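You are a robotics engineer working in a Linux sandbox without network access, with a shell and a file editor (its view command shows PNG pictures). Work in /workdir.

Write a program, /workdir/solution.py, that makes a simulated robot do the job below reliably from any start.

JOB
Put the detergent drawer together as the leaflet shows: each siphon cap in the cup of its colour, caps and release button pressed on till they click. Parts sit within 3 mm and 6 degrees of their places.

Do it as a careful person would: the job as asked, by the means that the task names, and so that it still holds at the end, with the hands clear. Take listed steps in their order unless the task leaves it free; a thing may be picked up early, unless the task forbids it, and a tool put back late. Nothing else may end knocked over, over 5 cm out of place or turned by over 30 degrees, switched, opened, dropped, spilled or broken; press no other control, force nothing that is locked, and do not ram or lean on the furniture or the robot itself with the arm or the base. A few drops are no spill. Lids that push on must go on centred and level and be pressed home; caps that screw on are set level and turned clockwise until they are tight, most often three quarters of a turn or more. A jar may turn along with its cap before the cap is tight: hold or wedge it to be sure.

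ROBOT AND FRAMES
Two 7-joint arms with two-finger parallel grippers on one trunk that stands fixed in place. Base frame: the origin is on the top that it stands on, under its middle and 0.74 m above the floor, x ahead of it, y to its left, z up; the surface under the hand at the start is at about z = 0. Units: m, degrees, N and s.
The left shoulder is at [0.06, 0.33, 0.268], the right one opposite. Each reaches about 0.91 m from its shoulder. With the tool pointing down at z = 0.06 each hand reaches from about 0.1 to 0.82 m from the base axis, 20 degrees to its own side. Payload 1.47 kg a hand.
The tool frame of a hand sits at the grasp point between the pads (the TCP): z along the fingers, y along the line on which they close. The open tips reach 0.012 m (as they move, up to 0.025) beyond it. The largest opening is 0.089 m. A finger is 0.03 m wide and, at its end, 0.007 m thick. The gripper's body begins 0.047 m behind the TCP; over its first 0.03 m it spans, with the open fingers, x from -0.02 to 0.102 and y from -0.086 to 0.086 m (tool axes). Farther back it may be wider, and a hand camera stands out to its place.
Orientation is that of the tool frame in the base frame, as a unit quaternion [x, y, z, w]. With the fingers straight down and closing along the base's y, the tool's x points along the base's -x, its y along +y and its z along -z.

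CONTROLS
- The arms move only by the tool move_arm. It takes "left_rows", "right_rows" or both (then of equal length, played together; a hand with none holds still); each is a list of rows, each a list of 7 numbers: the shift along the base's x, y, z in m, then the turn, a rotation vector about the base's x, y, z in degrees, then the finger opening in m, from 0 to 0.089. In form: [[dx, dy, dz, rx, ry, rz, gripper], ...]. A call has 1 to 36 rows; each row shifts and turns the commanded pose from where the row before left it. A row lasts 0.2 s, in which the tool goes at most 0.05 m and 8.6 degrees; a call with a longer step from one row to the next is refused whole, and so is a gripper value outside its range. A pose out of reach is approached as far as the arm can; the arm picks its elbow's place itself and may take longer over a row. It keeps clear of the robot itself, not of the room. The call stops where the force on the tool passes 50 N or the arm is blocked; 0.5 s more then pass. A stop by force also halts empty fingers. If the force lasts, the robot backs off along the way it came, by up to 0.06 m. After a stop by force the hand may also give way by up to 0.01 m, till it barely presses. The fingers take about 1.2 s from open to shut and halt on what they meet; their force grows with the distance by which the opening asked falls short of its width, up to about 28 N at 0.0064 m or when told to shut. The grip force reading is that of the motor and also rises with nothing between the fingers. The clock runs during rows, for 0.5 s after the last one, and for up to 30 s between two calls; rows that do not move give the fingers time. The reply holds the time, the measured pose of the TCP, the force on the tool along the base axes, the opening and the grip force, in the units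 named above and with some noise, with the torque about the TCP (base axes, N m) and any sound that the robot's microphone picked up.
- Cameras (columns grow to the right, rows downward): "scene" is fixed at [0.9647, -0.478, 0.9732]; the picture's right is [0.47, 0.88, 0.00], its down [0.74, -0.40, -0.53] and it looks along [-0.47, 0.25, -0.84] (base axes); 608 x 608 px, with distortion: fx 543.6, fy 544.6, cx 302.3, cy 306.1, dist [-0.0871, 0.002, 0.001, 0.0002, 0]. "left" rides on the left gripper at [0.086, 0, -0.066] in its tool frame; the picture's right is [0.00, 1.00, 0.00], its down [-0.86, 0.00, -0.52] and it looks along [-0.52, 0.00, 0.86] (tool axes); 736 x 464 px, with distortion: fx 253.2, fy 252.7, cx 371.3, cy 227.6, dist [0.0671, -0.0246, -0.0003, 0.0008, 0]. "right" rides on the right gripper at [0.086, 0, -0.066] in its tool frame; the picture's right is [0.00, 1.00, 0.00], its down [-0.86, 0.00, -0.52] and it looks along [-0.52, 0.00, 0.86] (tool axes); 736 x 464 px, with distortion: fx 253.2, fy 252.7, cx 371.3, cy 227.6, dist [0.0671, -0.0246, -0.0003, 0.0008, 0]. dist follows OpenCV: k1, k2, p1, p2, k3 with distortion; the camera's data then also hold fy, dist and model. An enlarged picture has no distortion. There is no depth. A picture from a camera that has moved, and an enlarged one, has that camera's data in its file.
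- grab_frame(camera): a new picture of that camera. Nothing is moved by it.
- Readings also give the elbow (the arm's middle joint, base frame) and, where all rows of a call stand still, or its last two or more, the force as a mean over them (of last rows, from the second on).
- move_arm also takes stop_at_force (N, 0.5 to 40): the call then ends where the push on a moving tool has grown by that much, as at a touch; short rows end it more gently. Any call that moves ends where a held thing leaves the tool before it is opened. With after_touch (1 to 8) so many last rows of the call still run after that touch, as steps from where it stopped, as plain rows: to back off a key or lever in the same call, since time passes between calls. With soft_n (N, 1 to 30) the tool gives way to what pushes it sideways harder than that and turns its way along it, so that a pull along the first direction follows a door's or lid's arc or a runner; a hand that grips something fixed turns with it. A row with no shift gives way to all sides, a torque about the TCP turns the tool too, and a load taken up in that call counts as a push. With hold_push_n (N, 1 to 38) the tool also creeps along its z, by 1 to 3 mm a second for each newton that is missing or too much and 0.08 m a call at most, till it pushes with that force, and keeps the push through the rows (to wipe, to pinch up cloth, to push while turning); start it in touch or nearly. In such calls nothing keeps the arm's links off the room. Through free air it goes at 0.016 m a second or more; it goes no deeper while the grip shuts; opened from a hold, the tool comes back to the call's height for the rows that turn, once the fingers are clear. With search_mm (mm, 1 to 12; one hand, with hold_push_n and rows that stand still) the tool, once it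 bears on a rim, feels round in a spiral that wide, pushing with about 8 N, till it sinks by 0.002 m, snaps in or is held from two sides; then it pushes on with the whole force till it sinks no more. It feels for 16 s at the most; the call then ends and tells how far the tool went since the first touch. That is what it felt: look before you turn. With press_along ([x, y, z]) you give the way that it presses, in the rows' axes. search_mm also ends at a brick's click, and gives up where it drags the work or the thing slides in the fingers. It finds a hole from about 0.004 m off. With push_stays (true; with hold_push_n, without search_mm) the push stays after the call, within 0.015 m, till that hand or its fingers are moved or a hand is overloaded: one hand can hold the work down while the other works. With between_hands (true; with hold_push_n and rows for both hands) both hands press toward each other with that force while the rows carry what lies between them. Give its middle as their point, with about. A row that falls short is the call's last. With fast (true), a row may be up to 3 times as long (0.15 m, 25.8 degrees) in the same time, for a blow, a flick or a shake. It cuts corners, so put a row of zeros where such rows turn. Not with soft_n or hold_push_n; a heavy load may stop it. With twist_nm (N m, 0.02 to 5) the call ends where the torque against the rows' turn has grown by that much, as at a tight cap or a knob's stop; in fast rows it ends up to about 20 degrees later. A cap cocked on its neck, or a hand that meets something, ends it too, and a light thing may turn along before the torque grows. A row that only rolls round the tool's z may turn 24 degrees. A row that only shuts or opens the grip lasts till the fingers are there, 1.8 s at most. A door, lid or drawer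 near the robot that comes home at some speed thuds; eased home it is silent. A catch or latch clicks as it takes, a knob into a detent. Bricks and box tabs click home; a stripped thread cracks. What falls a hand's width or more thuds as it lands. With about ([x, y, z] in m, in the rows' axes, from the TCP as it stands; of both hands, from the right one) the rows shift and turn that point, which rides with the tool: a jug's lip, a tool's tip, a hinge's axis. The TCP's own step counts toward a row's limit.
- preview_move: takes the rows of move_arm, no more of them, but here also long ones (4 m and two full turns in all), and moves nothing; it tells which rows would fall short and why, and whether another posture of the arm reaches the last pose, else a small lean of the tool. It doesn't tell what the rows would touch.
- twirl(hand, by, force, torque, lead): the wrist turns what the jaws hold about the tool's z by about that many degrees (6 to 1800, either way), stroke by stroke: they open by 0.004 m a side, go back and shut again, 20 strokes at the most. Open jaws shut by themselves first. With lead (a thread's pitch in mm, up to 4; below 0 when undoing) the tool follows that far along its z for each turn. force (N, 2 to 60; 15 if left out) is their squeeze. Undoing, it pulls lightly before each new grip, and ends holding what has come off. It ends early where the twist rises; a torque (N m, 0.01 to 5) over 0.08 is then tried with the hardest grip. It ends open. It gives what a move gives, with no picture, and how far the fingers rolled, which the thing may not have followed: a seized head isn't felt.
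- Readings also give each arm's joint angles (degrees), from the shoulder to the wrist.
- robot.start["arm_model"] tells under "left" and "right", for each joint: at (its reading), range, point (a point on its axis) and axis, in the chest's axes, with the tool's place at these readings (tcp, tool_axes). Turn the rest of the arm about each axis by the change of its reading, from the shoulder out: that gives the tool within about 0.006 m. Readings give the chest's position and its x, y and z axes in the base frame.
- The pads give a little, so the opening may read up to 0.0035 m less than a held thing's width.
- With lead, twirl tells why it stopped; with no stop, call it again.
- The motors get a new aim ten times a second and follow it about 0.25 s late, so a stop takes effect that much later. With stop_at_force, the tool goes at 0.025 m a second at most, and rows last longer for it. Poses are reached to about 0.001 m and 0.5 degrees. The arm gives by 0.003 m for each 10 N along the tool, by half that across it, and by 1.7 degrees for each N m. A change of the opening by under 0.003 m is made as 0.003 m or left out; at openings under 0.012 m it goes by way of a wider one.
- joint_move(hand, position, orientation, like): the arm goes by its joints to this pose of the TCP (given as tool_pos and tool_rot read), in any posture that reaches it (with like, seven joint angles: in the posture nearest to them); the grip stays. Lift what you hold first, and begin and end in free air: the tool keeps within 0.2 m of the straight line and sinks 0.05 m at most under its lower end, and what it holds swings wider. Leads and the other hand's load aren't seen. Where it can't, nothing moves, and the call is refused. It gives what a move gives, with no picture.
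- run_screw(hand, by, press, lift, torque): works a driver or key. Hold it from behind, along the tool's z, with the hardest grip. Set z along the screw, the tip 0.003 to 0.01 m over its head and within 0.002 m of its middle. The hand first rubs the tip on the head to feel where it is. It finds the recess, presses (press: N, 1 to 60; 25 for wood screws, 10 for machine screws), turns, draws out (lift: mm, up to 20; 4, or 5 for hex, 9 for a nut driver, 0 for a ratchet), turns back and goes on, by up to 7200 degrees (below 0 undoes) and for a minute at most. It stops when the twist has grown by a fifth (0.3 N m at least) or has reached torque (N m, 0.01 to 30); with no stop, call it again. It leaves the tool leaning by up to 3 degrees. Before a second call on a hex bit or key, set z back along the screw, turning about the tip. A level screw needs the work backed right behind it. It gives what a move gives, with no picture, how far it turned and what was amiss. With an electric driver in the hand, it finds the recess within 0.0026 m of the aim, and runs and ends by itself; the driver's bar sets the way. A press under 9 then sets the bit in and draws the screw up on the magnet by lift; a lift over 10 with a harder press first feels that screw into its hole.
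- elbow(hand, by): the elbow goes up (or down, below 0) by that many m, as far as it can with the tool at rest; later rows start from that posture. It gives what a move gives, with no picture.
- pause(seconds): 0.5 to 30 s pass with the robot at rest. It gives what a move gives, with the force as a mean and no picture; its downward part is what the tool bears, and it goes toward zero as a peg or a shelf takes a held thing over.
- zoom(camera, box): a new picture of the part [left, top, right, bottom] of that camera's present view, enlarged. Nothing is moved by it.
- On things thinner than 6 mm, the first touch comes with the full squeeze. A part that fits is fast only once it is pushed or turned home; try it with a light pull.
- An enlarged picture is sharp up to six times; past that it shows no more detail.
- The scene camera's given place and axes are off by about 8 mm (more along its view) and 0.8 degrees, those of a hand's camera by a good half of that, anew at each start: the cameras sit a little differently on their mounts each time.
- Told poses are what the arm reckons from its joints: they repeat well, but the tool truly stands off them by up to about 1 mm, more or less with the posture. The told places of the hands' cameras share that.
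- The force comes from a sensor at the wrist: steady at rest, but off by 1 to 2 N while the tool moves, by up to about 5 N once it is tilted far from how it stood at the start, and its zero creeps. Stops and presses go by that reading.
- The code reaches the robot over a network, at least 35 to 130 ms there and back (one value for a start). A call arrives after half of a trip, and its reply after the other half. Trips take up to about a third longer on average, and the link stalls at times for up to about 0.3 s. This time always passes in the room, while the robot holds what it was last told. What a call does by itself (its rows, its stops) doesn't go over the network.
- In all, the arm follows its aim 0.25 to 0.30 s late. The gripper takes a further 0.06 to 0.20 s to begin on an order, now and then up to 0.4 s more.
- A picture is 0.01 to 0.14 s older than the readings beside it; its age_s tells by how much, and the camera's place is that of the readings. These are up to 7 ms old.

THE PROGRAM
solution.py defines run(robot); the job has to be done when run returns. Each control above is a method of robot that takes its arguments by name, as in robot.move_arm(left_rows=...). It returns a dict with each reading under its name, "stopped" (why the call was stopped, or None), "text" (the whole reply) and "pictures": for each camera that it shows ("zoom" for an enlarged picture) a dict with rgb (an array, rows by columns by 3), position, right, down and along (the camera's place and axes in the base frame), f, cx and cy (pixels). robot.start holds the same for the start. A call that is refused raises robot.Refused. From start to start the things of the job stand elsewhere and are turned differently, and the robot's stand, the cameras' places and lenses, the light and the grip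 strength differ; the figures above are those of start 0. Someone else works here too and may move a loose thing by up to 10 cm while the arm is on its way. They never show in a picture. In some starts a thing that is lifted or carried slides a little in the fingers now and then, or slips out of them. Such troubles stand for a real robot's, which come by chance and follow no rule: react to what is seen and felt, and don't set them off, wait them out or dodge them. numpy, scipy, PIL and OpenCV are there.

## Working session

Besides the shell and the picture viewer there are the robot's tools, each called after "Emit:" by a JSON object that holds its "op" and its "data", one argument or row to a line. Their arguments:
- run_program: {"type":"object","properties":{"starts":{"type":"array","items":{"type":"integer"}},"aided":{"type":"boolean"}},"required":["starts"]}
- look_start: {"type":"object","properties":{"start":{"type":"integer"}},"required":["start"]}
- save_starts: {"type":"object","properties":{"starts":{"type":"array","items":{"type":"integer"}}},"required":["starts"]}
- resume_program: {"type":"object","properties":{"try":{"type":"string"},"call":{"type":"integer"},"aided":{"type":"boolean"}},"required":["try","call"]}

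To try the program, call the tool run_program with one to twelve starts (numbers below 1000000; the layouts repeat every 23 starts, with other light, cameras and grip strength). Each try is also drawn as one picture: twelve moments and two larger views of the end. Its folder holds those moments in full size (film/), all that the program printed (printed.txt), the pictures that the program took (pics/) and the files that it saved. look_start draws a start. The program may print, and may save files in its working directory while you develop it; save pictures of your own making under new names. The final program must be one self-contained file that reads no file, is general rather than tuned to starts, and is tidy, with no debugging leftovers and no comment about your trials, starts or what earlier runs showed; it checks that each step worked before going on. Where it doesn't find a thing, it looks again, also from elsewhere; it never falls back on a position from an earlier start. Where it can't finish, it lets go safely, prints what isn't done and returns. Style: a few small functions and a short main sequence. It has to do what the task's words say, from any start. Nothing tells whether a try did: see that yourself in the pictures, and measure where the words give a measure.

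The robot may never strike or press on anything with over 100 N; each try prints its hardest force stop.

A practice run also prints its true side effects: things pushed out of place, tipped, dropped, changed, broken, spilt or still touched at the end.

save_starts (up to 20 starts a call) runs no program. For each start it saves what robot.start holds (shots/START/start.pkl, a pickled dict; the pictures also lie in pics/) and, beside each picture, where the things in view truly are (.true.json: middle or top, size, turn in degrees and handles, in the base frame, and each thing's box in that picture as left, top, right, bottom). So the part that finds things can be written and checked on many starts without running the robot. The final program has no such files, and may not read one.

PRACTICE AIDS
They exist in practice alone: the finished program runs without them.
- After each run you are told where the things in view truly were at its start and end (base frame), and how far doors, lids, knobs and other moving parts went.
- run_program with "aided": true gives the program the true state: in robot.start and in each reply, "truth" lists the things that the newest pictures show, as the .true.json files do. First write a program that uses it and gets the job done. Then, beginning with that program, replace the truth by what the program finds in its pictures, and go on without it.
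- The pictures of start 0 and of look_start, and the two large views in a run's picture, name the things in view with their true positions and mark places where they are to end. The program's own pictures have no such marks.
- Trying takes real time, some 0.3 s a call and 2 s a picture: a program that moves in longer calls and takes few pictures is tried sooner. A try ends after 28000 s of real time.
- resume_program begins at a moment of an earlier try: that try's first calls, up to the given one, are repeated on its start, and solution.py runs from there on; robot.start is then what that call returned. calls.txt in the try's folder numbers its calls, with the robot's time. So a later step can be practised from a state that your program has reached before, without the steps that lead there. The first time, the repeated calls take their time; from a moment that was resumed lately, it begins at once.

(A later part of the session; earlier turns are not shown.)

```bash
cd /workdir && cat src/b_robot.py
```

```text
# ---------------------------------------------------------------- the robot's shape

JOINT_OFFSETS = np.array([[0, 0, 0], [0, 0, 0], [0, 0, 293], [52.5, 0, 0], [-77.5, 0, 342.5], [0, 0, 0], [-76, 0, 97]])
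JOINT_LOW = np.array([-172, -113, -172, 0, -172, -92, -172])
JOINT_HIGH = np.array([172, 115, 172, 177, 172, 175, 172])
SEEDS = [[swing, -10, -swing, 60, 0, 70, 0] for swing in (0, -35, 35, -70, 70)] + \
        [[s * swing, -30, -s * swing, 140, s * (190 - swing), -65, 0] for swing in (45, 75) for s in (-1, 1)]
FLANGE = pose(150 * Z, 180 * Z)
CAMERA = pose([86.3, 0, -65.9], -31.13 * Y) @ pose(turn=90 * Z)
DOWN = pose(turn=180 * Y)
HEADROOM = 90
# The right arm stretched upward, from its shoulder: link, radius and the points along the link's middle.
LINKS = [(0, 63, [(0, 0, -300)]), (0, 47, [(0, 0, -268), (0, 0, -120)]), (1, 47, [(0, 0, -100), (0, -15, 0)]),
         (2, 45, [(0, 20, 0), (0, 70, 0), (0, 70, 105), (0, 0, 110), (0, 0, 190)]),
         (3, 45, [(0, 0, 190), (52, 15, 293)]),
         (4, 43, [(52, 0, 293), (52, -60, 293), (-15, -45, 370), (-25, 0, 390), (-25, 0, 480)]),
         (5, 38, [(-25, 0, 480), (-25, -65, 570), (-25, -65, 635)]),
         (6, 40, [(-25, -40, 635), (-25, 0, 635), (-101, 0, 635), (-101, 0, 720)]), (6, 38, [(-55, 0, 660)])]
MAST = [(50, [(0, 0, 0), (0, 0, 40)]), (30, [(-85, 0, 80), (60, 0, 85)]), (26, [(0, 0, 90), (-230, 0, 900)])]
HAND = as_boxes([(-20, 30, -52, 52, -155, -47), (-38, 38, -38, 38, -190, -135), (-57, -20, -20, 20, -120, -82),
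                 (30, 92, -15, 15, -112, -66), (92, 109, -15, 15, -100, -82)])


def beads(radius, path):
    """Balls along a path, as rows of (x, y, z, radius)."""
    path = np.array(path, float)
    points = [np.linspace(a, b, int(norm(b - a) // 45) + 1, endpoint=False) for a, b in zip(path, path[1:])]
    return [[*point, radius] for point in np.vstack([*points, path[-1]])]


MAST_BALLS = np.array([ball for radius, path in MAST for ball in beads(radius, path)])


def fingertip(opening):
    """How far the fingers reach beyond the tool's point."""
    return np.sqrt(55 ** 2 - (opening / 2 - 8.5) ** 2) - 29.7


def hand_boxes(least, most):
    """The room that the hand takes up, in the tool's frame, while it opens from least to most."""
    near, far = least / 2, most / 2
    tip = fingertip(np.clip(17, least, most))
    finger = [(16, near + .6, far + 7, tip - 42, tip), (8, near + 1, far + 14, tip - 42, tip - 8),
              (13, near + 1, far + 24, tip - 60, tip - 34), (13, near + 10, far + 38, tip - 75, tip - 48),
              (13, near + 20, far + 50, tip - 85, tip - 58)]
    fingers = as_boxes([(-x, x, s * a, s * b, low, high) for x, a, b, low, high in finger for s in (-1, 1)])
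    return np.vstack([fingers, HAND])


class Skeleton:
    """The kinematics of one arm; all methods take many postures at once."""

    def __init__(self, side):
        mirror = -1 if side == 'left' else 1
        self.base = np.array([60, -330 * mirror, 0])
        self.signs = np.array([mirror, 1, mirror, 1, mirror, 1, mirror])
        rows = np.array([[link, *ball] for link, radius, path in LINKS for ball in beads(radius, path)])
        self.link, self.radii = rows[:, 0].astype(int), rows[:, 4]
        self.middles = (rows[:, 1:4] - np.cumsum([0 * Z, *JOINT_OFFSETS], 0)[self.link]) * [1, mirror, 1]

    def frames(self, q):
        """The frames of the shoulder, the seven links and the tool."""
        q = np.radians(np.atleast_2d(q)) * self.signs
        cos, sin = np.cos(q)[..., None], np.sin(q)[..., None]
        F = np.empty((len(q), 9, 4, 4))
        F[:, 0] = np.eye(4)
        F[:, 0, :3, 3] = self.base + 268 * Z
        for k in range(7):
            A, B = F[:, k], F[:, k + 1]
            i, j = (2, 0) if k % 2 else (0, 1)
            B[:] = A
            B[:, :3, 3] += A[:, :3, :3] @ JOINT_OFFSETS[k]
            B[..., i] = A[..., i] * cos[:, k] + A[..., j] * sin[:, k]
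            B[..., j] = A[..., j] * cos[:, k] - A[..., i] * sin[:, k]
        F[:, 8] = F[:, 7] @ FLANGE
        return F

    def balls(self, F):
        return carry(F[:, self.link], self.middles[:, None])[:, :, 0]

    def solve(self, T, q, rounds):
        """Postures near q for the tool poses T, and whether they get there within the joints' ranges."""
        for _ in range(rounds):
            F = self.frames(q)
            axes = np.stack([F[:, k + 1, :3, 2 - k % 2] for k in range(7)], 1) * self.signs[:, None]
            J = np.concatenate([np.cross(axes, F[:, 8:, :3, 3] - F[:, 1:8, :3, 3]), 300 * axes], 2)
            shift, turn = difference(F[:, 8], T)
            error = np.c_[shift, 300 * np.radians(turn)]
            step = np.degrees(J @ np.linalg.solve(J.swapaxes(1, 2) @ J + 100 * np.eye(6), error[..., None]))[..., 0]
            q = q + step / np.maximum(1, abs(step).max(1, keepdims=True) / 30)
            q[:, :6] = np.clip(q[:, :6], JOINT_LOW[:6], JOINT_HIGH[:6])
        return q, norm(error) < 3

    def postures(self, T, now):
        """Several postures, with the elbow swung and the wrist turned over, for each tool pose."""
        out = T[:, :3, 3] - self.base
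        bearing = np.degrees(np.arctan2(out[:, 1], out[:, 0])) * self.signs[0]
        q = np.array([now, *SEEDS]) + np.zeros((len(T), 1, 1))
        q[:, 1:, 0] += bearing[:, None]
        q, T = q.reshape(-1, 7), np.repeat(T, q.shape[1], 0)
        R = self.frames(q)[:, 8, :3, :3].swapaxes(1, 2) @ T[:, :3, :3]
        q[:, 6] += np.degrees(np.arctan2(R[:, 1, 0] - R[:, 0, 1], R[:, 0, 0] + R[:, 1, 1])) * self.signs[6]
        q, reached = self.solve(T, q, 14)
        q[:, 6] = (q[:, 6] + 180) % 360 - 180
        return q, reached


class Arm(Skeleton):
    """One arm of the robot. T is its tool's pose; load is the part in its fingers, and grip that part's pose there."""

    def __init__(self, robot, side):
        super().__init__(side)
        self.robot, self.side = robot, side
        self.bias, self.mount, self.cast = np.zeros(3), np.eye(4), np.zeros(2)
        self.opening, self.load, self.grip, self.held = 89, None, None, 0
        self.other, self.room, self.barred = None, [], []
        lens = robot.start['pictures'][side]
        self.lens = lens['f'], np.array([lens['cx'], lens['cy']]), np.array(lens['rgb'].shape[1::-1])
        self.read(robot.start)

    def read(self, reply):
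        self.told = 1000 * np.array(reply[f'{self.side}_tool_pos'])
        self.T = pose(self.told + self.bias, np.degrees(Rotation.from_quat(reply[f'{self.side}_tool_rot']).as_rotvec()))
        self.q = np.array(reply[f'{self.side}_joint angles'])
        self.width = 1000 * reply[f'{self.side}_gripper_width']
        text = reply.get('text', '')
        self.stopped = reply.get('stopped') or ('out of reach' if 'out of reach' in text else None)
        self.clicked = 'click' in text or 'snap' in text
        if self.load:
            self.load.T = self.T @ self.grip
            if self.width < self.held / 2:
                self.load.known, self.load.astray, self.load = False, True, None
                raise Setback('it has slipped out of the fingers')

    def rows(self, shift, turn, count):
        row = np.r_[shift / count / 1000, turn / count, self.opening / 1000]
        return {f'{self.side}_rows': [row.tolist()] * count}

    def move(self, target, speed=150, **options):
        """Moves the tool straight to a pose, at a speed in mm a second. Tells whether it went without a stop."""
        shift, turn = difference(self.T, target)
        count = int(max(norm(shift) / speed * 5, norm(turn) / 7)) + 1
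        calls = (count + 35) // 36
        for _ in range(calls):
            self.read(self.robot.move_arm(**self.rows(shift / calls, turn / calls, -(-count // calls)), **options))
            if self.stopped:
                break
        return not self.stopped

    def can_dip(self, target):
        """Whether the robot itself agrees to a straight move to a pose and back."""
        shift, turn = difference(self.T, target)
        (key, there), = self.rows(shift, turn, 10).items()
        return 'fall short' not in self.robot.preview_move(**{key: there + self.rows(-shift, -turn, 10)[key]})['text']

    def wiggle(self, size, push):
        """Bears down lightly while the tool circles sideways and rocks about the vertical."""
        phase = np.arange(13) * np.pi / 3
        swell = size * np.minimum(1, 3 * np.sin(phase / 4))
        path = swell[:, None] * np.c_[np.cos(phase), np.sin(phase), np.zeros((13, 3)), .5 * np.sin(1.5 * phase)]
        rows = np.array([[*step[:3] / 1000, *step[3:], self.opening / 1000] for step in np.diff(path, axis=0)])
        self.read(self.robot.move_arm(**{f'{self.side}_rows': rows.tolist()}, hold_push_n=push, press_along=[0, 0, -1]))

    def open_to(self, opening):
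        self.opening = min(89, opening)
        self.move(self.T)

    def boxes(self):
        """The room that the hand and its load take up."""
        hand = hand_boxes(self.width, self.width)
        return np.vstack([hand, bounds(carry(self.grip, corners(self.load.outer)))]) if self.load else hand

    def solids(self, margin):
        """The arm as convex solids, to be left out of pictures."""
        ball = 1.2 * unit(np.vstack([CORNERS, np.eye(3), -np.eye(3)]))
        hand = hand_boxes(self.width, self.width) + [0 * Z, [margin] * 3]
        return [middle + (radius + 6) * ball for *middle, radius in [*self.own_balls(), *MAST_BALLS]] + \
               [carry(self.T, corners(box[None])) for box in hand]

    def own_balls(self):
        return np.c_[self.balls(self.frames(self.q))[0], self.radii]

    def fixed_balls(self):
        """The mast, and the other arm with a berth round its moving links."""
        hand = np.c_[carry(self.other.T, np.array([[0, 0, -30], [40, 0, -100]])), [120, 105]]
        return np.vstack([MAST_BALLS, self.other.own_balls() + np.outer(self.link > 1, [0, 0, 0, 28]), hand])

    def gaps(self, q, boxes):
        """How much more than their safe distances the arm and the hand keep: from the robot, then from the room."""
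        F, fixed = self.frames(q), self.fixed_balls()
        tool, balls, radii, link = F[:, 8], self.balls(F), self.radii, self.link
        moving = balls[:, link > 1], radii[link > 1]

        def between(these, their_radii, those, those_radii):
            squares = (these ** 2).sum(-1)[..., None] + (those ** 2).sum(-1)[..., None, :]
            squares -= 2 * these @ those.swapaxes(-1, -2)
            return (np.sqrt(abs(squares)) - their_radii[:, None] - those_radii).min((1, 2))

        near_hand = np.concatenate([balls[:, link < 4], np.broadcast_to(fixed[:, :3], (len(F), len(fixed), 3))], 1)
        gaps = [between(*moving, fixed[:, :3], fixed[:, 3]) - 22,
                between(balls[:, link > 4], radii[link > 4], balls[:, link < 3], radii[link < 3]) - 8,
                ball_gap(carry(inv(tool), near_hand), np.r_[radii[link < 4], fixed[:, 3]], boxes) - 16,
                (moving[0][..., 2] - moving[1]).min(1) - 70]
        for T, solid in self.room:
            gaps += [ball_gap(carry(inv(T), moving[0]), moving[1], solid) - 20,
                     box_gap(boxes, inv(T) @ tool, solid) - 6]
        return np.array(gaps)

    def clearance(self, q, boxes):
        return self.gaps(q, boxes).min(0)

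    def reach(self, T, boxes, rise=0):
        """For each tool pose: the best posture, at least rise higher, to come straight down from; and its cost."""
        rise = np.maximum(rise, HEADROOM - lowest(T, boxes))
        tops, reached = self.postures(raised(T, rise), self.q)
        each = len(tops) // len(T)
        way = abs(tops - self.q)
        cost = way.max(1) / 250 + (way[:, 4] / 130) ** 2 + (tops[:, 2] / 120) ** 2 + 6 * (tops[:, 5] < 0)
        cost = np.where(reached, cost + self.barred_cost(tops), np.inf)
        q = tops.copy()
        for share in (1, .66, .33, 0) if rise.any() else (1,):
            live = np.flatnonzero(np.isfinite(cost))
            if len(live):
                q[live], reached = self.solve(raised(T, rise * share)[live // each], q[live], 1 if share == 1 else 3)
                slack = np.minimum(q[live] - JOINT_LOW, JOINT_HIGH - q[live]).min(1)
                slack = np.minimum(slack, abs(q[live, 5]) - 10)
                gap = self.clearance(q[live], boxes)
                strain = .4 * np.exp(-abs(slack) / 6) + .5 * np.exp(-abs(gap) / 15)
                strain += (abs(q - tops)[live].max(1) / 70) ** 2
                cost[live] += np.where(reached & (slack > 2) & (gap > 0), strain, np.inf)
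        best = cost.reshape(-1, each).argmin(1) + each * np.arange(len(T))
        return tops[best], cost[best]

    def shortfall(self, starts, ends, steps):
        """By how much each straight way through the joints comes too near to something, or too low or high."""
        boxes = self.boxes()
        shares = np.linspace(0, 1, steps + 1)[1:, None, None]
        q = (starts + shares * (ends - starts)).reshape(-1, 7)
        height = lowest(self.frames(q)[:, 8], boxes)
        first, last = self.gaps(np.vstack([self.q, ends[-1]]), boxes).T
        least = np.minimum(first, last.clip(0, 18 * (np.arange(len(last)) > 3))) - 2
        gaps = [*self.gaps(q, boxes) - least[:, None], height - HEADROOM + 15, 600 - height]
        return -np.min(gaps, 0).reshape(steps, -1).min(0, initial=0)

    def route(self, goal):
        """Postures that lead to the goal round all obstacles, or none."""
        def legs(rows):
            vias = np.clip(rows.reshape(-1, 2, 7), JOINT_LOW + 5, JOINT_HIGH - 5)
            ways = np.concatenate([np.tile(self.q, (len(vias), 1, 1)), vias, np.tile(goal, (len(vias), 1, 1))], 1)
            return ways[:, :-1].reshape(-1, 7), ways[:, 1:].reshape(-1, 7)

        def score(rows, stage):
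            starts, ends = legs(rows)
            return -(norm(ends - starts) + 10 * self.shortfall(starts, ends, 4 + 2 * stage)).reshape(-1, 3).sum(1)

        if not self.shortfall(self.q, goal[None], 40)[0]:
            return [goal]
        for spread in (10, 20, 30, 45):
            first = np.linspace(self.q, goal, 4)[1:3].ravel()
            first = first + chance.normal(size=(200, 14)) * spread * chance.uniform(.2, 1.5, (200, 1))
            starts, ends = legs(anneal(score, first, [np.eye(14) * spread * k for k in (.7, .5, .35, .25, .15)], 80))
            if self.shortfall(starts, ends, 30).max() < 3:
                skips = self.shortfall(starts[:2], ends[1:], 40)
                return list(np.delete(ends, skips.argmin(), 0) if skips.min() == 0 else ends)
        return []

    def stride(self, goal):
        """Goes some way through the joints toward a posture. Tells whether it is there, and whether the robot balked.

        The joints that twist the arm take short strides, as the robot may choose another posture after a long one.
        """
        longest, balked = 1 / np.ceil(abs(goal - self.q)[[2, 4, 5]].max() / 50 + .01), False
        for share in longest / 2 ** np.arange(4):
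            way = np.linspace(self.q, self.q + share * (goal - self.q), 9)
            tools = self.frames(way)[:, 8]
            places = tools[:, :3, 3]
            bulge = norm(places - np.linspace(places[0], places[-1], 9)).max()
            if bulge < 130 and places[:, 2].min() > places[[0, -1], 2].min() - 30:
                try:
                    self.read(self.robot.joint_move(
                        hand=self.side, position=((places[-1] - self.bias) / 1000).tolist(), like=way[-1].tolist(),
                        orientation=Rotation.from_matrix(tools[-1, :3, :3]).as_quat().tolist()))
                    break
                except self.robot.Refused:
                    balked |= share == 1
        else:
            self.move(tools[-1])
        if self.stopped == 'out of reach':
            return False, True
        if self.stopped:
            raise Setback(self.stopped)
        strayed = abs(self.q - way[-1]).max() > 25
        return share == 1 and not (strayed and self.clearance(self.q, self.boxes())[0] < 0), balked or strayed

    def follow(self, goal):
        """Goes straight through the joints to a posture, or backs off where the robot balks. True if it got there."""
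        start, balks = self.q, 0
        for _ in range(12):
            there, balked = (True, False) if abs(goal - self.q).max() < 1.5 else self.stride(goal)
            balks += balked
            if there or balks > 2 or self.shortfall(self.q, goal[None], 20)[0] > 7:
                break
        if balks > 2 and not there and not self.shortfall(self.q, start[None], 20)[0]:
            self.stride(start)
        return there

    def bar(self, posture):
        """Shuns a posture from now on."""
        self.barred.append(self.balls(self.frames(posture)))

    def barred_cost(self, q):
        return sum(6 * (norm(self.balls(self.frames(q)) - balls).max(1) < 80) for balls in self.barred)

    def rise(self):
        """Lifts the hand and its load over all loose things: straight up, or else slanting away from the arm's foot."""
        for slant in (0, 15, 30, 50):
            height = HEADROOM - lowest(self.T, self.boxes())
            away = slant * unit((self.T[:3, 3] - self.base) * [1, 1, 0])
            if height < 4 or self.move(pose(away) @ raised(self.T, height), 70):
                return
            if self.stopped != 'out of reach':
                break
        raise Setback(self.stopped)

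    def spread_fingers(self):
        """Opens the empty fingers out of the camera's way, if they have the room."""
        if not self.load and self.width < 80 and self.clearance(self.q, hand_boxes(89, 89))[0] > -3:
            self.open_to(89)

    def withdraw(self):
        self.rise()
        self.spread_fingers()

    def travel(self, goal):
        """Goes to a posture. One to which there is no way is shunned from then on."""
        self.rise()
        for _ in range(2):
            way = self.route(goal)
            if way and all(self.follow(posture) for posture in way):
                return time.sleep(.3)
        self.bar(goal)
        raise NoWay('no way there')

    def travel_to_best(self, postures, cost):
        """Goes to the cheapest of the postures to which there is a way."""
        for _ in range(3 if np.isfinite(cost.min()) else 0):
            with contextlib.suppress(NoWay):
                return self.travel(postures[cost.argmin()])
            cost = cost + self.barred_cost(postures)
        raise NoWay('no way there')
```

```bash
cd /workdir && cat src/d_scene.py
```

```text
# ---------------------------------------------------------------- knowing where things are

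class Bench:
    """The table with its things, the arm that works there, and the ways of looking at them."""

    def __init__(self, robot):
        self.robot = robot
        self.arm, self.idle = Arm(robot, 'left'), Arm(robot, 'right')
        self.arm.other, self.idle.other = self.idle, self.arm
        self.drawer, self.block = make_drawer(), make_block()
        self.parts = make_parts(self.drawer)
        self.things = [self.drawer, self.block, *self.parts]
        self.leaflet, self.table, self.overview = None, None, []
        self.scene_box = [0, 0, *robot.start['pictures']['scene']['rgb'].shape[1::-1]]
        self.spread = np.array([8, 8, 5, 1, 1, 6])

    def others(self, thing):
        return [other for other in self.things if other.known and other is not thing]

    def leaflet_solids(self):
        if self.leaflet is None:
            return []
        wedge = [(x, y, z) for x in (-218, 218) for y, z in ((-6, 0), (150, 275), (215, 0))]
        return [carry(self.leaflet, np.array(wedge))]

    def view(self, points=None, arm=None, with_leaflet=False):
        """A hand camera's picture, enlarged to just hold the points."""
        arm = arm or self.arm
        focal, centre, size = arm.lens
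        middle, half, within = size / 2, size / 2, np.inf
        if points is not None:
            local = carry(inv(arm.T @ CAMERA @ arm.mount), points)
            pixels = np.clip(1.02 * focal * local[:, :2] / np.maximum(local[:, 2:], 5) + centre, 0, size)
            within = local[:, 2].max()
            half = size / 2 * np.clip(((np.ptp(pixels, axis=0) + 12) / size).max(), 1 / 6, 1)
            middle = np.clip((pixels.min(0) + pixels.max(0)) / 2, half, size - half)
        box = np.clip([middle - half, middle + half], 0, size).ravel().tolist()
        view = View(self.robot.zoom(camera=arm.side, box=box)['pictures']['zoom'], arm.mount, arm.cast)
        arm.T = view.told @ inv(CAMERA)
        arm.bias = arm.T[:3, 3] - arm.told
        if arm.load:
            arm.load.T = arm.T @ arm.grip
        leaflet = [] if with_leaflet else self.leaflet_solids()
        view.leave_out(arm.solids(.7)[:-3] + arm.other.solids(6) + leaflet, within)
        return view

    def view_of(self, *things, margin=6):
        points = [carry(thing.T, corners(thing.outer + [0 * Z, [margin] * 3])) for thing in things]
        return self.view(np.vstack(points), with_leaflet=True)

    def scene_view(self):
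        view = View(self.robot.zoom(camera='scene', box=self.scene_box)['pictures']['zoom'], np.eye(4), 0)
        view.leave_out(self.arm.solids(12) + self.idle.solids(12) + self.leaflet_solids())
        view.cast = colour_cast([view])
        return view

    def in_sight(self, tools, postures, spot):
        """Whether the camera, at each tool pose, has a free line to the spot."""
        arm, eyes = self.arm, (tools @ CAMERA)[:, :3, 3]
        line = spot + np.linspace(.1, .8, 8)[:, None] * (eyes - spot)[:, None]
        fixed, own = arm.fixed_balls(), arm.balls(arm.frames(postures))[:, arm.link < 4]
        gaps = [(norm(line[:, :, None] - fixed[:, :3]) - fixed[:, 3]).min((1, 2)),
                (norm(line[:, :, None] - own[:, None]) - arm.radii[arm.link < 4]).min((1, 2)),
                *[ball_gap(carry(inv(T), line), 0, solid) for T, solid in arm.room]]
        return np.min(gaps, 0) > 20

    def has_view(self, spot):
        arm = self.arm
        x, y, depth = carry(inv(arm.T @ CAMERA), spot)[0]
        ray = (arm.T @ CAMERA)[:3, 3] - spot
        return (abs(x) < .9 * depth and -.65 * depth < y < .1 * depth and norm(ray) < 520 and ray[2] > .7 * norm(ray)
                and self.in_sight(arm.T[None], arm.q, spot)[0])

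    def face(self, spot, distance, heading=None):
        """Points the hand at a spot from above; with a heading, so that the camera stands about on that side."""
        leans = np.vstack([pose()[None], *[spins(60) @ pose(turn=lean * X) @ inv(spins(60)) for lean in (20, 40)]])
        for further in (0, 70, 160):
            tools = (pose(spot) @ leans[:, None] @ spins(45) @ DOWN @ pose(-(distance + further) * Z)).reshape(-1, 4, 4)
            postures, cost = self.arm.reach(tools, self.arm.boxes())
            cost += 4 * (1 + tools[:, 2, 2]) + np.where(self.in_sight(tools, postures, spot), 0, 5)
            if heading is not None:
                cost -= 3 * tools[:, :3, 0] @ pose(turn=heading * Z)[:3, 0]
            if np.isfinite(cost.min()):
                break
        self.arm.travel_to_best(postures, cost)
        self.arm.spread_fingers()

    def heading(self):
        return heading_of(self.arm.T)

    def survey(self):
        """Looks all round with both hands raised, and finds the leaflet and the side on which the work lies."""
        arms = self.arm, self.idle
        turns = [115 * np.sign(arm.q[6]) * arm.signs[6] * Z for arm in arms]
        views = {arm: [] for arm in arms}
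        for step in range(3):
            rows = {}
            for arm, turn in zip(arms, turns):
                rows.update(arm.rows(0 * Z, turn, 5) if step else arm.rows((450 - arm.T[2, 3]) * Z, 0 * Z, 5))
            reply = self.robot.move_arm(**rows)
            for arm in arms:
                arm.read(reply)
            for arm in arms:
                views[arm].append(self.view(arm=arm))
        for arm in arms:
            arm.cast = colour_cast(views[arm])
            for view in views[arm]:
                view.cast = arm.cast
        self.overview = [self.scene_view(), *views[self.arm], *views[self.idle]]
        self.leaflet = find_leaflet(self.overview)
        for view in self.overview:
            view.leave_out(self.leaflet_solids())
        self.table = find_table(self.overview, self.leaflet)
        self.fence()
        spots = [(*spot, vote) for colour in HUES for spot, vote in likely_spots(self.overview, colour)
                 if self.inside(spot) > 0]
        if sum(y * vote for _, y, _, vote in spots) < 0:
            self.arm, self.idle = self.idle, self.arm
        self.park(np.array(spots))
        return views[self.arm]

    def inside(self, spots):
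        """How far the spots lie within the table's edges."""
        frame, ((middle, half),) = self.table
        return (half - abs(carry(inv(frame), spots) - middle))[:, :2].min(1)

    def fence(self):
        """Tells the arms where the leaflet, the wall behind the table and the neighbouring benches are."""
        frame, top = self.table
        (left, *_), (right, back, _) = corners(top)[[0, -1]]
        walls = as_boxes([(-3000, 3000, back - 30, 3000, 0, 3000), (-3000, left - 250, -3000, 3000, 0, 3000),
                          (right + 250, 3000, -3000, 3000, 0, 3000)])
        self.arm.room = self.idle.room = [(self.leaflet @ LEAFLET_LEAN, LEAFLET), (frame, walls)]

    def measure_leaflet(self):
        """Corrects the leaflet's place from close by."""
        board = Thing('leaflet', 'white', [(-210, 210, 0, 2, 0, 305, 0)])
        self.face(carry(self.leaflet, -40 * Y)[0], 300)
        view, spread = self.view(with_leaflet=True), ON_TABLE * [2, 2, 1, 1, 1, .5]
        found = fit([view], board, self.leaflet @ LEAFLET_LEAN, spread, self.others(None))
        if found.quality > .6:
            self.leaflet = found.T @ inv(LEAFLET_LEAN)
            self.fence()

    def park(self, spots):
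        """Draws the idle arm in over its own foot, turned away from the spots of the work."""
        idle = self.idle
        places = pose(idle.base) @ spins(30)[:, None] @ pose([[250, 0, 380], [350, 0, 380]])
        tools = (places[:, :, None] @ spins(90) @ DOWN).reshape(-1, 4, 4)
        postures, cost = idle.reach(tools, idle.boxes())
        cost += 2 * np.exp(-abs(idle.clearance(postures, idle.boxes())) / 40) + 2 * (postures[:, 5] < 0)
        balls = np.concatenate([idle.balls(idle.frames(postures))[:, idle.link > 2], tools[:, None, :3, 3]], 1)
        spots = np.vstack([spots, [*self.arm.base / 2, spots[:, 3].mean()]])
        distances = norm(balls[:, :, None, :2] - spots[:, :2]).min(1)
        cost += np.exp((400 - distances) / 100) @ spots[:, 3] / spots[:, 3].mean()
        idle.travel_to_best(postures, cost)

    def change_arms(self):
        """Parks the working arm and goes on with the other one."""
        self.arm, self.idle = self.idle, self.arm
        self.park(np.array([[*thing.centre(), 1] for thing in self.things if thing.T is not None]))

    def calibrate(self):
        """Finds how the camera truly sits on the hand, from the drawer as it shows from four sides."""
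        self.find([self.drawer])
        drawer, arm, start = self.drawer, self.arm, self.heading()
        marks, sightings = corners(drawer.outer), []
        for heading in start + np.arange(1, 5) * 90:
            self.face(drawer.centre(), 170, heading)
            view = self.view_of(drawer, margin=18)
            found = best_fit(view, drawer, [(drawer.T, np.array([8, 8, 6, 2, 2, 3]), 0)] * 3, [])
            if found.quality < .7:
                drawer.known = False
                raise Setback('the drawer is not where it was')
            sightings.append((view.told, carry(inv(view.T) @ found.T, marks)))

        def errors(x):
            placed = carry(pose(x[6:9], x[9] * Z), marks)
            misses = [(carry(told @ pose(x[:3], x[3:6]), seen) - placed).ravel() for told, seen in sightings]
            return np.concatenate([*misses, x[:3] / 10, x[3:6], x[8:9] * 3])

        x = least_squares(errors, [0] * 6 + [*drawer.T[:2, 3], 0, heading_of(drawer.T)]).x
        drawer.known = abs(errors(x)[:-7]).max() < 3
        if not drawer.known:
            raise Setback('the views of the drawer disagree')
        arm.mount, self.spread = pose(x[:3], x[3:6]), ON_TABLE
        drawer.seen_at(pose(x[6:9], x[9] * Z))

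    def identify(self, things, spot, views):
        """Adds a view of a spot to the views, and tries which of the things lies there and how.

        Returns that thing, if any, and whether its pose is beyond doubt.
        """
        reach = max(thing.radius for thing in things) + 15
        views.append(self.view(spot + CORNERS * [reach, reach, 15] * .8))
        fits = [(found, thing) for thing in things if not thing.astray
                for found in recognise(views, thing, spot, self.spread, self.others(thing))]
        fits += [(fit(views, thing, thing.T, spread, self.others(thing)), thing) for thing in things
                 if thing.known or thing.riders for spread in (2 * UNMOVED, self.spread)]
        best, thing = max(fits, key=lambda entry: entry[0].evidence, default=(None, None))
        if best is None or not convincing(best):
            return None, False
        thing.seen_at(best.T)
        rivals = [found.evidence for found, other in fits
                  if other is not thing or thing.apart(found.T, best.T) > thing.radius / 3]
        return thing, best.evidence > max(rivals, default=0) + 10

    def explained(self, spot, colour):
        """Whether a patch of colour belongs to a known thing or lies off the table."""
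        things = [thing for thing in self.others(None)
                  if thing.colour == colour and (self.drawer.known or thing not in self.drawer.riders)]
        return self.inside(spot)[0] < 20 or spot[0] < -120 or any(
            ball_gap(carry(inv(thing.T), spot), 0, thing.outer) < 20 for thing in things)

    def unexplained(self, colour):
        return [spot for spot, _ in likely_spots(self.overview, colour) if not self.explained(spot, colour)]

    def find(self, things):
        """Finds those of the things that are not known: where they were, by the overview, then by looking round."""
        for lap in range(3):
            for colour in dict.fromkeys(thing.colour for thing in things):
                last = [thing.spot() for thing in things if thing.colour == colour and thing.T is not None]
                spots = self.unexplained(colour)
                for spot in (last + spots)[:5 + 2 * lap]:
                    missing = [thing for thing in things if thing.colour == colour and not thing.known]
                    if missing and not self.explained(spot, colour):
                        try:
                            if lap or not self.has_view(spot):
                                self.face(spot, 260 - 30 * lap, chance.uniform(0, 360) if lap else None)
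                            self.identify(missing, spot, [])
                        except Setback:
                            continue
            if all(thing.known for thing in things):
                return
            self.look_round(next(thing for thing in things if not thing.known), lap)
        missing = [thing for thing in things if not thing.known]
        for thing in missing:
            thing.astray = thing.T is not None and thing is not self.drawer
        raise Setback('not found: ' + ', '.join(thing.name for thing in missing))

    def rummage(self, part, spot):
        """Looks from three sides for a part that is astray near a spot. Tells whether it was found."""
        views, reach = [], part.radius + 75
        for heading in self.heading() + np.array([0, 120, 240]):
            self.face(spot, 80 + reach / 2, heading)
            views.append(self.view(spot + CORNERS * [reach, reach, 15] * .8))
        if norm(self.drawer.centre() - spot) < 150:
            self.track(self.drawer, [UNMOVED, ON_TABLE * .6], views[-1])
        found = unearth(views, part, spot, self.others(part))
        if found.quality > SEEN - .07 and found.evidence > EVIDENT:
            part.seen_at(found.T)
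        return part.known

    def find_stray(self, part):
        """Finds a part that is astray: where it was last, where its colour shows, or in another thing."""
        spots = [part.spot()]
        for lap in range(3):
            for spot in spots:
                with contextlib.suppress(Setback):
                    if self.rummage(part, spot):
                        return
            self.look_round(part, lap)
            spots = self.unexplained(part.colour)[:2]
            holders = [*carry(self.drawer.T, np.array([[-50, 0, 18], [50, 0, 18]])),
                       *[other.centre() for other in self.others(part)[1:] if other not in self.drawer.riders]]
            spots += sorted(holders, key=lambda spot: norm(spot - part.centre()))[:2 + 2 * lap]
        raise Setback(f'not found: {part.name}')

    def look_round(self, thing, lap):
        """Takes a new overview, from over the thing's last place at first, and from farther off in later laps."""
        middle = np.append(self.arm.base[:2] / 2 + [280, 0], 0) if thing.T is None else thing.centre() * [1, 1, 0]
        self.overview = []
        for turn in (0, 180):
            heading = self.heading() + turn + 60 * lap
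            self.face(middle + (lap > 1) * 150 * pose(turn=heading * Z)[:3, 0], 330, heading)
            self.overview.append(self.view())
        self.overview.append(self.scene_view())

    def look(self, thing):
        """Makes sure of a thing's pose from close by, and from other sides if in doubt. True if the hand stayed."""
        views = []
        for turn in (0, 90, 90):
            if turn:
                self.face(thing.centre(), 110, self.heading() + turn)
            seen, sure = self.identify([thing], thing.centre(), views)
            if not seen:
                thing.known = False
                raise Setback(f'the {thing.name} is not where it was')
            if sure:
                break
        return len(views) == 1

    def track(self, thing, spreads, view=None):
        """Corrects a known thing's pose by a picture. Tells whether it was seen there."""
        tries = [(thing.T, spread, 1) for spread in spreads]
        found = best_fit(view or self.view_of(thing), thing, tries, self.others(thing))
        if convincing(found):
            thing.seen_at(found.T)
        return convincing(found)

    def track_drawer(self):
        before = self.drawer.T
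        if not self.track(self.drawer, [UNMOVED, ON_TABLE * .6]) or self.drawer.apart(before, self.drawer.T) > 8:
            self.drawer.known = False
            raise Setback('the drawer is not where it was')

    def track_load(self, view=None):
        """Measures how the part sits in the fingers, where it may have slid or swung. Tells whether it was seen."""
        arm, part = self.arm, self.arm.load
        others, axes = self.others(part), arm.T[:3, :3]
        tries = [(part.T, GRIPPED, 0), (raised(part.T, -4), SLID, 1), (part.T, SHIFTED, 4), (part.T, SWUNG, 4)]
        found = best_fit(view or self.view_of(part), part, tries, others, axes)
        seen = convincing(found)
        if not seen:
            pad = arm.T @ pose((fingertip(arm.width) - 5) * Z)
            swung = pad @ pose(turn=np.arange(-90, 91, 30)[:, None] * Y) @ inv(pad) @ part.T
            view = self.view(carry(swung, corners(part.outer)).reshape(-1, 3), with_leaflet=True)
            found = best_fit(view, part, [(T, SHIFTED, 0) for T in swung], others, axes)
            seen = found.quality > SEEN + .1 and found.evidence > EVIDENT
        if seen:
            part.seen_at(found.T)
        arm.grip = inv(arm.T) @ part.T
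        return seen

    def take_stock(self):
        """Gets to know the leaflet, the camera and the places of all things."""
        views = self.survey()
        persist(self.calibrate, 4)
        for view in views:
            view.T = view.told @ self.arm.mount
        persist(self.measure_leaflet)
        divider, flap = self.parts[:2]
        flap.sunk = self.block.outer[0, :, 2].sum()
        persist(lambda: self.find(self.parts), 2)
        self.block.seen_at(flap.T @ pose([0, 22 * np.sign(carry(inv(flap.T), divider.centre())[0, 1]), -8]))
        self.overview, flap.sunk = [], -np.inf
```

```bash
cd /workdir && W=200 tmp/lg 032_start240 440 490; sed -n 470,482p runs/032_start240/calls.txt | cut -c1-200
```

```text
[440 681 1977] joint_move r dq3.0 q[48 -42 -34 156 100 -15 -81] -> p [465.2 -320.7 250.1] F [0.1 0.5 -0.3] w0.0 g22.7 
[441 683 1980] joint_move r dq1.3 q[9 -48 -1 162 65 24 -78] -> p [442.2 -245.8 316.9] F [0.1 0.2 0.5] w0.0 g22.4 
[442 685 1984] joint_move r dq2.6 q[-31 -54 32 169 29 63 -73] -> p [284.4 -332.8 135.4] F [-0.2 0.1 -0.1] w0.0 g22.7 
[443 687 1988] mv r n7 d[0.9 0. -52.4] o0.0 -> p [285.6 -332.9 82.6] F [-0.2 0.1 0.3] w0.0 g23.3 
[444 690 1999] mv r n17 d[0. 0. -26.] o0.0 saf=25 -> p [287.6 -331.6 76.5] F [-0.4 0. 1.5] w0.0 g22.4 heard: snap / stopped in row 12 (right hand): force by as much as was asked; the commanded pose no
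[445 691 2003] mv r n3 d[0. 0. 38.8] o0.0 -> p [286. -332.7 114.9] F [-0.4 0.3 -0.2] w0.0 g22.8 
[446 693 2008] mv r n1 d[0. 0. 0.] o89.0 -> p [286.5 -332.8 114.5] F [-0.4 -0.1 -0.1] w88.8 g0.1 
[446 693 2008] -> True
[446 693 2008] FIT_PART front
[446 693 2009] PICK_UP
[446 693 2009] APPROACH
[447 696 2016] mv r n1 d[0. 0. 0.] o20.0 -> p [286.5 -332.8 114.5] F [-0.2 -0.1 -0.1] w20.5 g0.1 
[448 699 2022] joint_move r dq2.3 q[74 -55 33 169 29 64 -146] -> p [7.6 -115.8 135.8] F [-0.1 0.2 0.1] w20.5 g0.0 
[448 699 2022] LOOK front
[448 699 2022] IDENTIFY ['front'] [50. -70.4 28.7]
[449 699 2025] rec front q0.87 e396 c[49.1 -70.3 28.8] yaw-44.1 z[-0.0, -0.0, 1.0] ERR[-2.9 -0.3 -0.2] yaw-44.0 tilt0
[449 699 2025] fit front q0.87 e394 c[49.2 -70.3 28.6] yaw-44.1 z[-0.0, -0.0, 1.0] d[-0.7 0.2 -0.1] r[0.5 0.3 -0.2] ERR[-2.8 -0.3 -0.4] yaw-44.0 tilt0
[449 699 2025] fit front q0.81 e333 c[49.5 -70.6 28.5] yaw-44.3 z[-0.01, 0.01, 1.0] d[-0.5 -0.1 -0.1] r[-0.1 -0.3 -0.3] ERR[-2.5 -0.6 -0.5] yaw-44.0 tilt0
[451 702 2031] mv r n5 d[-0.8 -0.4 -44.] r[0.6 0.4 -0.2] o20.0 -> p [7. -116.5 91.5] F [-0.2 0.2 0.1] w20.5 g0.1 
[452 702 2032] fit front q0.80 e282 c[49.2 -70.3 28.9] yaw-44.1 z[-0.0, -0.0, 1.0] d[0.2 0. 0.1] r[0.2 -0.2 0.] ERR[-2.8 -0.3 -0.1] yaw-44.0 tilt0
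[452 702 2032] fit front q0.80 e287 c[49.2 -70.3 28.9] yaw-44.1 z[-0.0, -0.0, 1.0] d[0.1 0. 0.1] r[0.1 -0.1 0.] ERR[-2.8 -0.3 -0.1] yaw-44.0 tilt0
[453 704 2035] mv r n6 d[-0.2 0.3 -23.5] r[0.3 -0.2 -0.2] o20.0 saf=5 -> p [7. -116.6 68.3] F [-0.2 0.2 0.] w20.5 g0.1 
[454 705 2039] mv r n1 d[0. 0. 0.] o0.0 -> p [7. -116.6 68.3] F [-0.2 0.2 0.2] w11.5 g28.3 
[455 707 2046] mv r n7 d[0. 0. 90.2] o0.0 -> p [7.3 -116.6 159.] F [-0.2 0.2 -0.8] w11.5 g27.7 
[456 707 2047] fit front q0.90 e126 c[49.5 -70.5 119.8] yaw-44.2 z[-0.02, -0.04, 1.0] d[-0.5 0.4 -0.3] r[1.7 -1.2 0.3] ERR[-2.5 -0.5 -0.2] yaw-44.0 tilt0
[456 707 2047] fit front q0.89 e128 c[49.9 -70.1 118.3] yaw-44.2 z[-0.01, -0.02, 1.0] d[-0.1 0.8 2.2] r[0.8 -0.3 0.3] ERR[-2.1 -0.1 -1.7] yaw-44.0 tilt0
[456 707 2047] fit front q0.91 e137 c[50. -69.9 118.9] yaw-44.2 z[-0.04, -0.05, 1.0] d[0.1 1. -1.2] r[2.6 -2. 0.2] ERR[-2. 0.1 -1.1] yaw-44.0 tilt0
[456 707 2047] fit front q0.91 e130 c[49.9 -70. 118.2] yaw-44.1 z[-0.01, -0.02, 1.0] d[-0.1 0.9 -1.8] r[0.9 -0.2 0.3] ERR[-2.1 0. -1.8] yaw-44.0 tilt0
[456 707 2047] grasp w 12.0 cost 3.1 onward 1.1 lean 0.0
[456 707 2047] INSERT front
[457 709 2054] joint_move r dq0.5 q[35 -30 12 149 13 59 -101] -> p [259.2 -78.9 198.3] F [-0.3 0.1 -0.9] w11.5 g27.7 
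[458 711 2059] joint_move r dq6.5 q[0 -3 -8 131 2 51 -58] -> p [489.7 -387.5 166.3] F [-0.3 0.3 -0.7] w11.5 g27.8 
[458 711 2060] LINE_UP front [0. 0. 50.]
[459 711 2062] fit drawer q0.77 e1461 c[364.3 -361.1 22.1] yaw138.8 z[0.01, 0.0, 1.0] d[1.7 0.5 0.3] r[-0.2 0. -0.2] ERR[-2.7 -0.1 -0.9] yaw139.0 tilt0
[459 711 2062] fit drawer q0.77 e1474 c[364.4 -361.1 22.2] yaw138.8 z[0.01, 0.0, 1.0] d[1.9 0.5 0.3] r[-0.2 0. -0.2] ERR[-2.6 -0.1 -0.8] yaw139.0 tilt0
[460 711 2065] fit front q0.92 e148 c[445.6 -434. 124.4] yaw138.7 z[0.01, 0.0, 1.0] d[-0.3 0.1 -0.3] r[-0.1 0.6 -0.3] ERR[-2.4 0. -0.6] yaw139.0 tilt2
[460 711 2065] fit front q0.93 e169 c[445.4 -434.3 123.1] yaw138.8 z[-0.0, -0.02, 1.0] d[-0.5 -0.2 2.4] r[1.1 -0.5 -0.2] ERR[-2.6 -0.3 -1.9] yaw139.0 tilt2
[460 711 2065] fit front q0.91 e150 c[445.3 -434.2 124.] yaw138.7 z[0.02, 0.01, 1.0] d[-0.5 -0.1 -0.7] r[-0.4 0.9 -0.3] ERR[-2.7 -0.2 -1.] yaw139.0 tilt2
[460 711 2065] fit front q0.93 e157 c[445.3 -434.4 122.9] yaw138.9 z[-0.0, -0.02, 1.0] d[-0.5 -0.4 -1.7] r[1. -0.5 -0.1] ERR[-2.7 -0.4 -2.1] yaw139.0 tilt2
[461 713 2070] mv r n3 d[2.1 1.7 -46.4] r[-1.3 0.6 -0.] o0.0 -> p [491.5 -384.5 120.1] F [-0.2 0. -0.4] w11.5 g27.9 
[462 713 2071] fit drawer q0.75 e1195 c[364.8 -361.2 22.4] yaw138.8 z[0.0, 0.0, 1.0] d[0.5 -0.1 0.3] r[-0. -0.1 -0.] ERR[-2.2 -0.2 -0.6] yaw139.0 tilt0
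[462 713 2071] fit drawer q0.74 e1168 c[364.8 -361.2 22.4] yaw138.8 z[0.01, 0.0, 1.0] d[0.5 -0.1 0.3] ERR[-2.2 -0.2 -0.6] yaw139.0 tilt0
[463 713 2074] fit front q0.88 e139 c[446.7 -432.8 76.9] yaw138.8 z[-0.02, -0.03, 1.0] d[0.3 0.3 -0.2] r[1.7 -1.5 0.] ERR[-2.3 0.2 -2.1] yaw139.0 tilt1
[463 713 2074] fit front q0.89 e154 c[446.6 -433. 76.4] yaw138.8 z[-0.02, -0.03, 1.0] d[0.1 0.1 3.2] r[1.8 -1.6 0.1] ERR[-2.4 -0. -2.6] yaw139.0 tilt1
[463 713 2074] fit front q0.88 e137 c[446.8 -432.8 76.4] yaw138.9 z[-0.04, -0.05, 1.0] d[0.3 0.3 -0.8] r[2.6 -2.3 0.1] ERR[-2.2 0.2 -2.6] yaw139.0 tilt1
[463 713 2074] fit front q0.88 e137 c[446.8 -432.8 76.3] yaw138.9 z[-0.04, -0.05, 1.0] d[0.3 0.3 -0.8] r[2.6 -2.4 0.1] ERR[-2.2 0.2 -2.7] yaw139.0 tilt1
[464 714 2077] mv r n1 d[1.8 0.5 -1.] r[-1.9 1.5 -0.] o0.0 -> p [493.2 -384.7 119.] F [-0.3 0.2 -0.8] w11.5 g28.2 
[465 714 2079] fit drawer q0.76 e1247 c[364.9 -361.1 22.4] yaw138.8 z[0.0, 0.0, 1.0] d[0.2 0.1 0.] r[-0. -0.1 0.] ERR[-2.1 -0.1 -0.6] yaw139.0 tilt0
[465 714 2079] fit drawer q0.77 e1260 c[365. -361.1 22.4] yaw138.8 z[0.0, 0.0, 1.0] d[0.2 0.1 0.] r[-0. -0.1 0.] ERR[-2. -0.1 -0.6] yaw139.0 tilt0
[466 714 2081] fit front q0.83 e126 c[447. -433.9 79.5] yaw138.0 z[0.03, -0.0, 1.0] d[-0.7 0.1 -0.] r[0.2 1.6 -0.6] ERR[-3. 0.1 -1.5] yaw139.0 tilt1
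[466 714 2081] fit front q0.92 e151 c[447.7 -434. 79.1] yaw138.7 z[-0.01, -0.01, 1.0] d[0. 0.1 3.6] r[0.8 -0.7 -0.] ERR[-2.3 0. -1.9] yaw139.0 tilt1
[466 714 2082] fit front q0.94 e156 c[447.8 -433.8 79.3] yaw138.7 z[-0.01, -0.02, 1.0] d[0.2 0.2 -0.2] r[1.1 -0.9 -0.] ERR[-2.2 0.2 -1.7] yaw139.0 tilt1
[466 714 2082] fit front q0.79 e111 c[446.6 -434.2 80.3] yaw138.0 z[0.08, 0.05, 1.0] d[-1. -0.2 0.8] r[-2.9 4.2 -0.7] ERR[-3.4 -0.2 -0.7] yaw139.0 tilt1
[467 716 2085] mv r n1 d[0.3 1.1 -1.4] r[-0.7 0.5 0.1] o0.0 -> p [494.1 -383.1 117.6] F [-0.3 0.1 -0.7] w11.5 g28.0 
[467 716 2085] LOWER
[468 718 2094] mv r n20 d[0. 0. -23.5] o0.0 saf=2.5 -> p [494.2 -383.6 109.6] F [-0.5 0.2 0.4] w11.5 g28.0 stopped in row 9 (right hand): force by as much as was asked; the commanded pose now lies on 
[469 721 2108] mv r n12 d[0. 0. 0.] o0.0 hold_push_n=2.5 press_along=[0, 0, -1] -> p [493.6 -383.1 100.5] F [-0.8 -0.5 -0.6] w11.5 g28.0 
[470 722 2111] mv r n1 d[0. 0. 1.5] o0.0 -> p [493.7 -383. 102.5] F [-0.4 0. -0.7] w11.5 g27.4 
[471 726 2128] mv r n27 d[0. 0. -31.9] o0.0 saf=2.5 -> p [493.9 -383.2 82.3] F [-0.7 0. -0.5] w11.5 g28.0 stopped in row 20 (right hand): force by as much as was asked; the commanded pose now lies on 
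[472 729 2143] mv r n12 d[0. 0. 0.] o0.0 hold_push_n=2.5 press_along=[0, 0, -1] -> p [493.1 -383.6 79.4] F [-0.9 -0.1 1.3] w11.5 g27.7 
[473 730 2147] mv r n1 d[0. 0. 1.5] o0.0 -> p [493.8 -382.9 79.5] F [-0.4 -0.1 -1.9] w11.5 g27.9 
[474 731 2154] mv r n8 d[0. 0. -8.9] o0.0 saf=2.5 -> p [494.2 -382.7 79.5] F [-0.9 -0.3 0.1] w11.5 g27.8 stopped in row 4 (right hand): force by as much as was asked; the commanded pose now lies on th
[475 734 2171] mv r n12 d[0. 0. 0.] o0.0 hold_push_n=2.5 press_along=[0, 0, -1] -> p [493.4 -384.2 78.8] F [-0.9 -1. 2.6] w11.5 g28.2 
[476 735 2175] mv r n1 d[0. 0. 1.5] o0.0 -> p [493.3 -382.8 78.9] F [-0.3 -0.6 -2.1] w11.5 g28.0 
[477 736 2181] mv r n7 d[0. 0. -8.3] o0.0 saf=2.5 -> p [494.2 -383. 78.7] F [-0.8 -0.2 -0.2] w11.5 g28.3 stopped in row 3 (right hand): force by as much as was asked; the commanded pose now lies on th
[478 736 2183] fit front q0.88 e134 c[448.2 -432.9 39.7] yaw138.6 z[0.0, -0.0, 1.0] d[0.1 -0.3 -0.1] ERR[-2.8 0.1 -2.3] yaw139.0 tilt2
[478 736 2183] fit front q0.88 e136 c[448.2 -432.9 39.4] yaw138.6 z[0.0, -0.0, 1.0] d[0. -0.4 3.7] r[0.2 -0.1 0.] ERR[-2.8 0.1 -2.6] yaw139.0 tilt2
[478 736 2183] fit front q0.81 e90 c[445.4 -435.5 36.1] yaw138.0 z[0.08, 0.05, 1.0] d[-2.8 -3. -3.6] r[-2.7 4.5 -0.5] ERR[-5.6 -2.5 -5.9] yaw139.0 tilt2
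[478 736 2183] fit front q0.88 e134 c[448.1 -433. 39.5] yaw138.6 z[0.01, 0.0, 1.0] d[-0. -0.5 -0.2] r[-0.1 0.1 0.] ERR[-2.9 0. -2.5] yaw139.0 tilt2
[479 738 2192] mv r n5 d[0. 0. 38.8] o0.0 -> p [494.2 -383.5 118.3] F [-0.4 -0.1 -4.2] w11.5 g28.8 
[479 738 2192] LINE_UP front [1.3 1.5 50.]
[480 738 2194] fit drawer q0.10 e-1862 c[364.4 -361.8 22.6] yaw139.1 z[0.0, 0.0, 1.0] d[-0.5 -0.7 0.2] r[-0. 0. 0.3] ERR[-4.6 0.2 -32.4] yaw139.0 tilt4
[480 738 2194] fit drawer q0.11 e-1817 c[364.1 -361.2 22.4] yaw136.4 z[0.0, 0.0, 1.0] d[-0.8 -0.1 0.] r[-0. 0. -2.3] ERR[-4.9 0.8 -32.6] yaw139.0 tilt4
[480 738 2194] PRINT front: the drawer is not where it was
[480 738 2194] RECOVER
[481 740 2206] mv r n4 d[0. 0. 46.] o0.0 -> p [494.3 -383.3 163.9] F [-0.1 0.1 -4.3] w11.5 g27.7 
[481 740 2206] IDENTIFY ['drawer'] [364.9 -361.1 18.]
[482 740 2208] rec drawer q0.21 e-1059 c[287.7 -396.9 23.1] yaw-45.0 z[-0.0, -0.0, 1.0] ERR[-81.3 -34.9 -76.9] yaw139.0 tilt4
[482 740 2208] fit drawer q0.09 e-2080 c[363.6 -361.9 23.] yaw138.4 z[0.0, 0.0, 1.0] d[-1.3 -0.8 0.5] r[0. -0. -0.4] ERR[-5.4 0.1 -77.] yaw139.0 tilt4
[482 740 2208] fit drawer q0.10 e-2030 c[365.4 -366. 22.4] yaw145.1 z[0.0, 0.0, 1.0] d[0.5 -5. -0.] r[0. -0. 6.3] ERR[-3.6 -4. -77.6] yaw139.0 tilt4
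[482 740 2208] IDENTIFY ['drawer'] [352.3 -346.1 18.]
[483 740 2215] rec drawer q0.20 e-1078 c[248.7 -357.6 23.1] yaw-45.2 z[0.0, -0.0, 1.0] ERR[-120.3 4.4 -76.9] yaw139.0 tilt4
[483 740 2215] fit drawer q0.08 e-2099 c[363.6 -361.9 22.8] yaw138.4 z[0.0, 0.0, 1.0] d[-1.4 -0.8 0.4] r[0. -0. -0.4] ERR[-5.4 0.1 -77.2] yaw139.0 tilt4
[483 740 2215] fit drawer q0.20 e-1338 c[351.8 -374. 22.6] yaw136.3 z[0.0, 0.0, 1.0] d[-13.2 -12.9 0.2] r[0.1 0. -2.5] ERR[-17.2 -12. -77.4] yaw139.0 tilt4
[483 740 2215] FACE [199.4 -174. 18.] 260
[484 745 2241] joint_move r dq9.5 q[40 -47 -2 145 0 76 -81] -> p [271.7 -161.3 294.4] F [4.6 5.6 -1.2] w12.9 g27.7 the right upper arm leant on something, up to 49 N / hardest press of base, trunk or 
[484 745 2241] FACE [374.8 -439.1 18.] 260
[485 747 2260] joint_move r dq0.6 q[14 -32 -27 134 -14 75 -95] -> p [376.8 -439.1 278.1] F [-0.4 0.2 -4.] w12.0 g28.0 the right upper arm leant on something, up to 8 N / hardest press of base, trunk o
[485 747 2260] IDENTIFY ['drawer'] [374.8 -439.1 18.]
[486 747 2264] rec drawer nothing
[486 747 2264] fit drawer q0.01 e-2205 c[365.1 -361. 22.4] yaw138.7 z[0.0, 0.0, 1.0] d[0.1 0. -0.] r[-0. -0. -0.1] ERR[94.1 136. -178.6] yaw179.0 tilt10
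[486 747 2264] fit drawer q0.01 e-2196 c[364.6 -362.1 22.4] yaw137.6 z[0.0, 0.0, 1.0] d[-0.3 -1. 0.] r[-0. 0. -1.1] ERR[93.6 134.9 -178.6] yaw179.0 tilt10
[486 747 2264] FACE [-7.2 -93.9 18.] 260
[487 750 2290] joint_move r dq1.7 q[61 -28 12 135 19 86 -69] -> p [74.7 -36.6 269.5] F [7. 32.4 -4.4] w22.1 g27.9 the right upper arm leant on something, up to 34 N / hardest press of base, trunk or a
[487 750 2290] IDENTIFY ['drawer'] [-7.2 -93.9 18.]
[488 750 2294] rec drawer nothing
[488 750 2294] fit drawer q0.00 e-1000 c[364.9 -361.1 22.4] yaw138.8 z[0.0, 0.0, 1.0] d[0. 0. 0.] ERR[256.9 -194.1 -185.6] yaw-98.0 tilt13
[488 750 2294] fit drawer q0.00 e-1000 c[364.9 -361.1 22.4] yaw138.8 z[0.0, 0.0, 1.0] d[0. 0. 0.] ERR[256.9 -194.1 -185.6] yaw-98.0 tilt13
[488 750 2294] LOOK_ROUND drawer 0
[488 750 2294] FACE [364.9 -361.1 0.] 330 135.5
[489 754 2324] joint_move r dq0.8 q[-5 -33 -1 130 0 83 -141] -> p [367.2 -360.6 330.6] F [-0.1 0.3 -3.9] w12.9 g27.6 the right upper arm leant on something, up to 35 N / hardest press of base, trunk o
[490 754 2329] FACE [364.9 -361.1 0.] 330 315.2
470 726.4 s move_arm
471 729.3 s move_arm
472 730.1 s move_arm
473 731.4 s move_arm
474 734.3 s move_arm
475 735.1 s move_arm
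476 736.3 s move_arm
477 736.4 s zoom
478 738.1 s move_arm
479 738.2 s zoom
480 740.3 s move_arm
481 740.3 s zoom
482 741.3 s zoom
```

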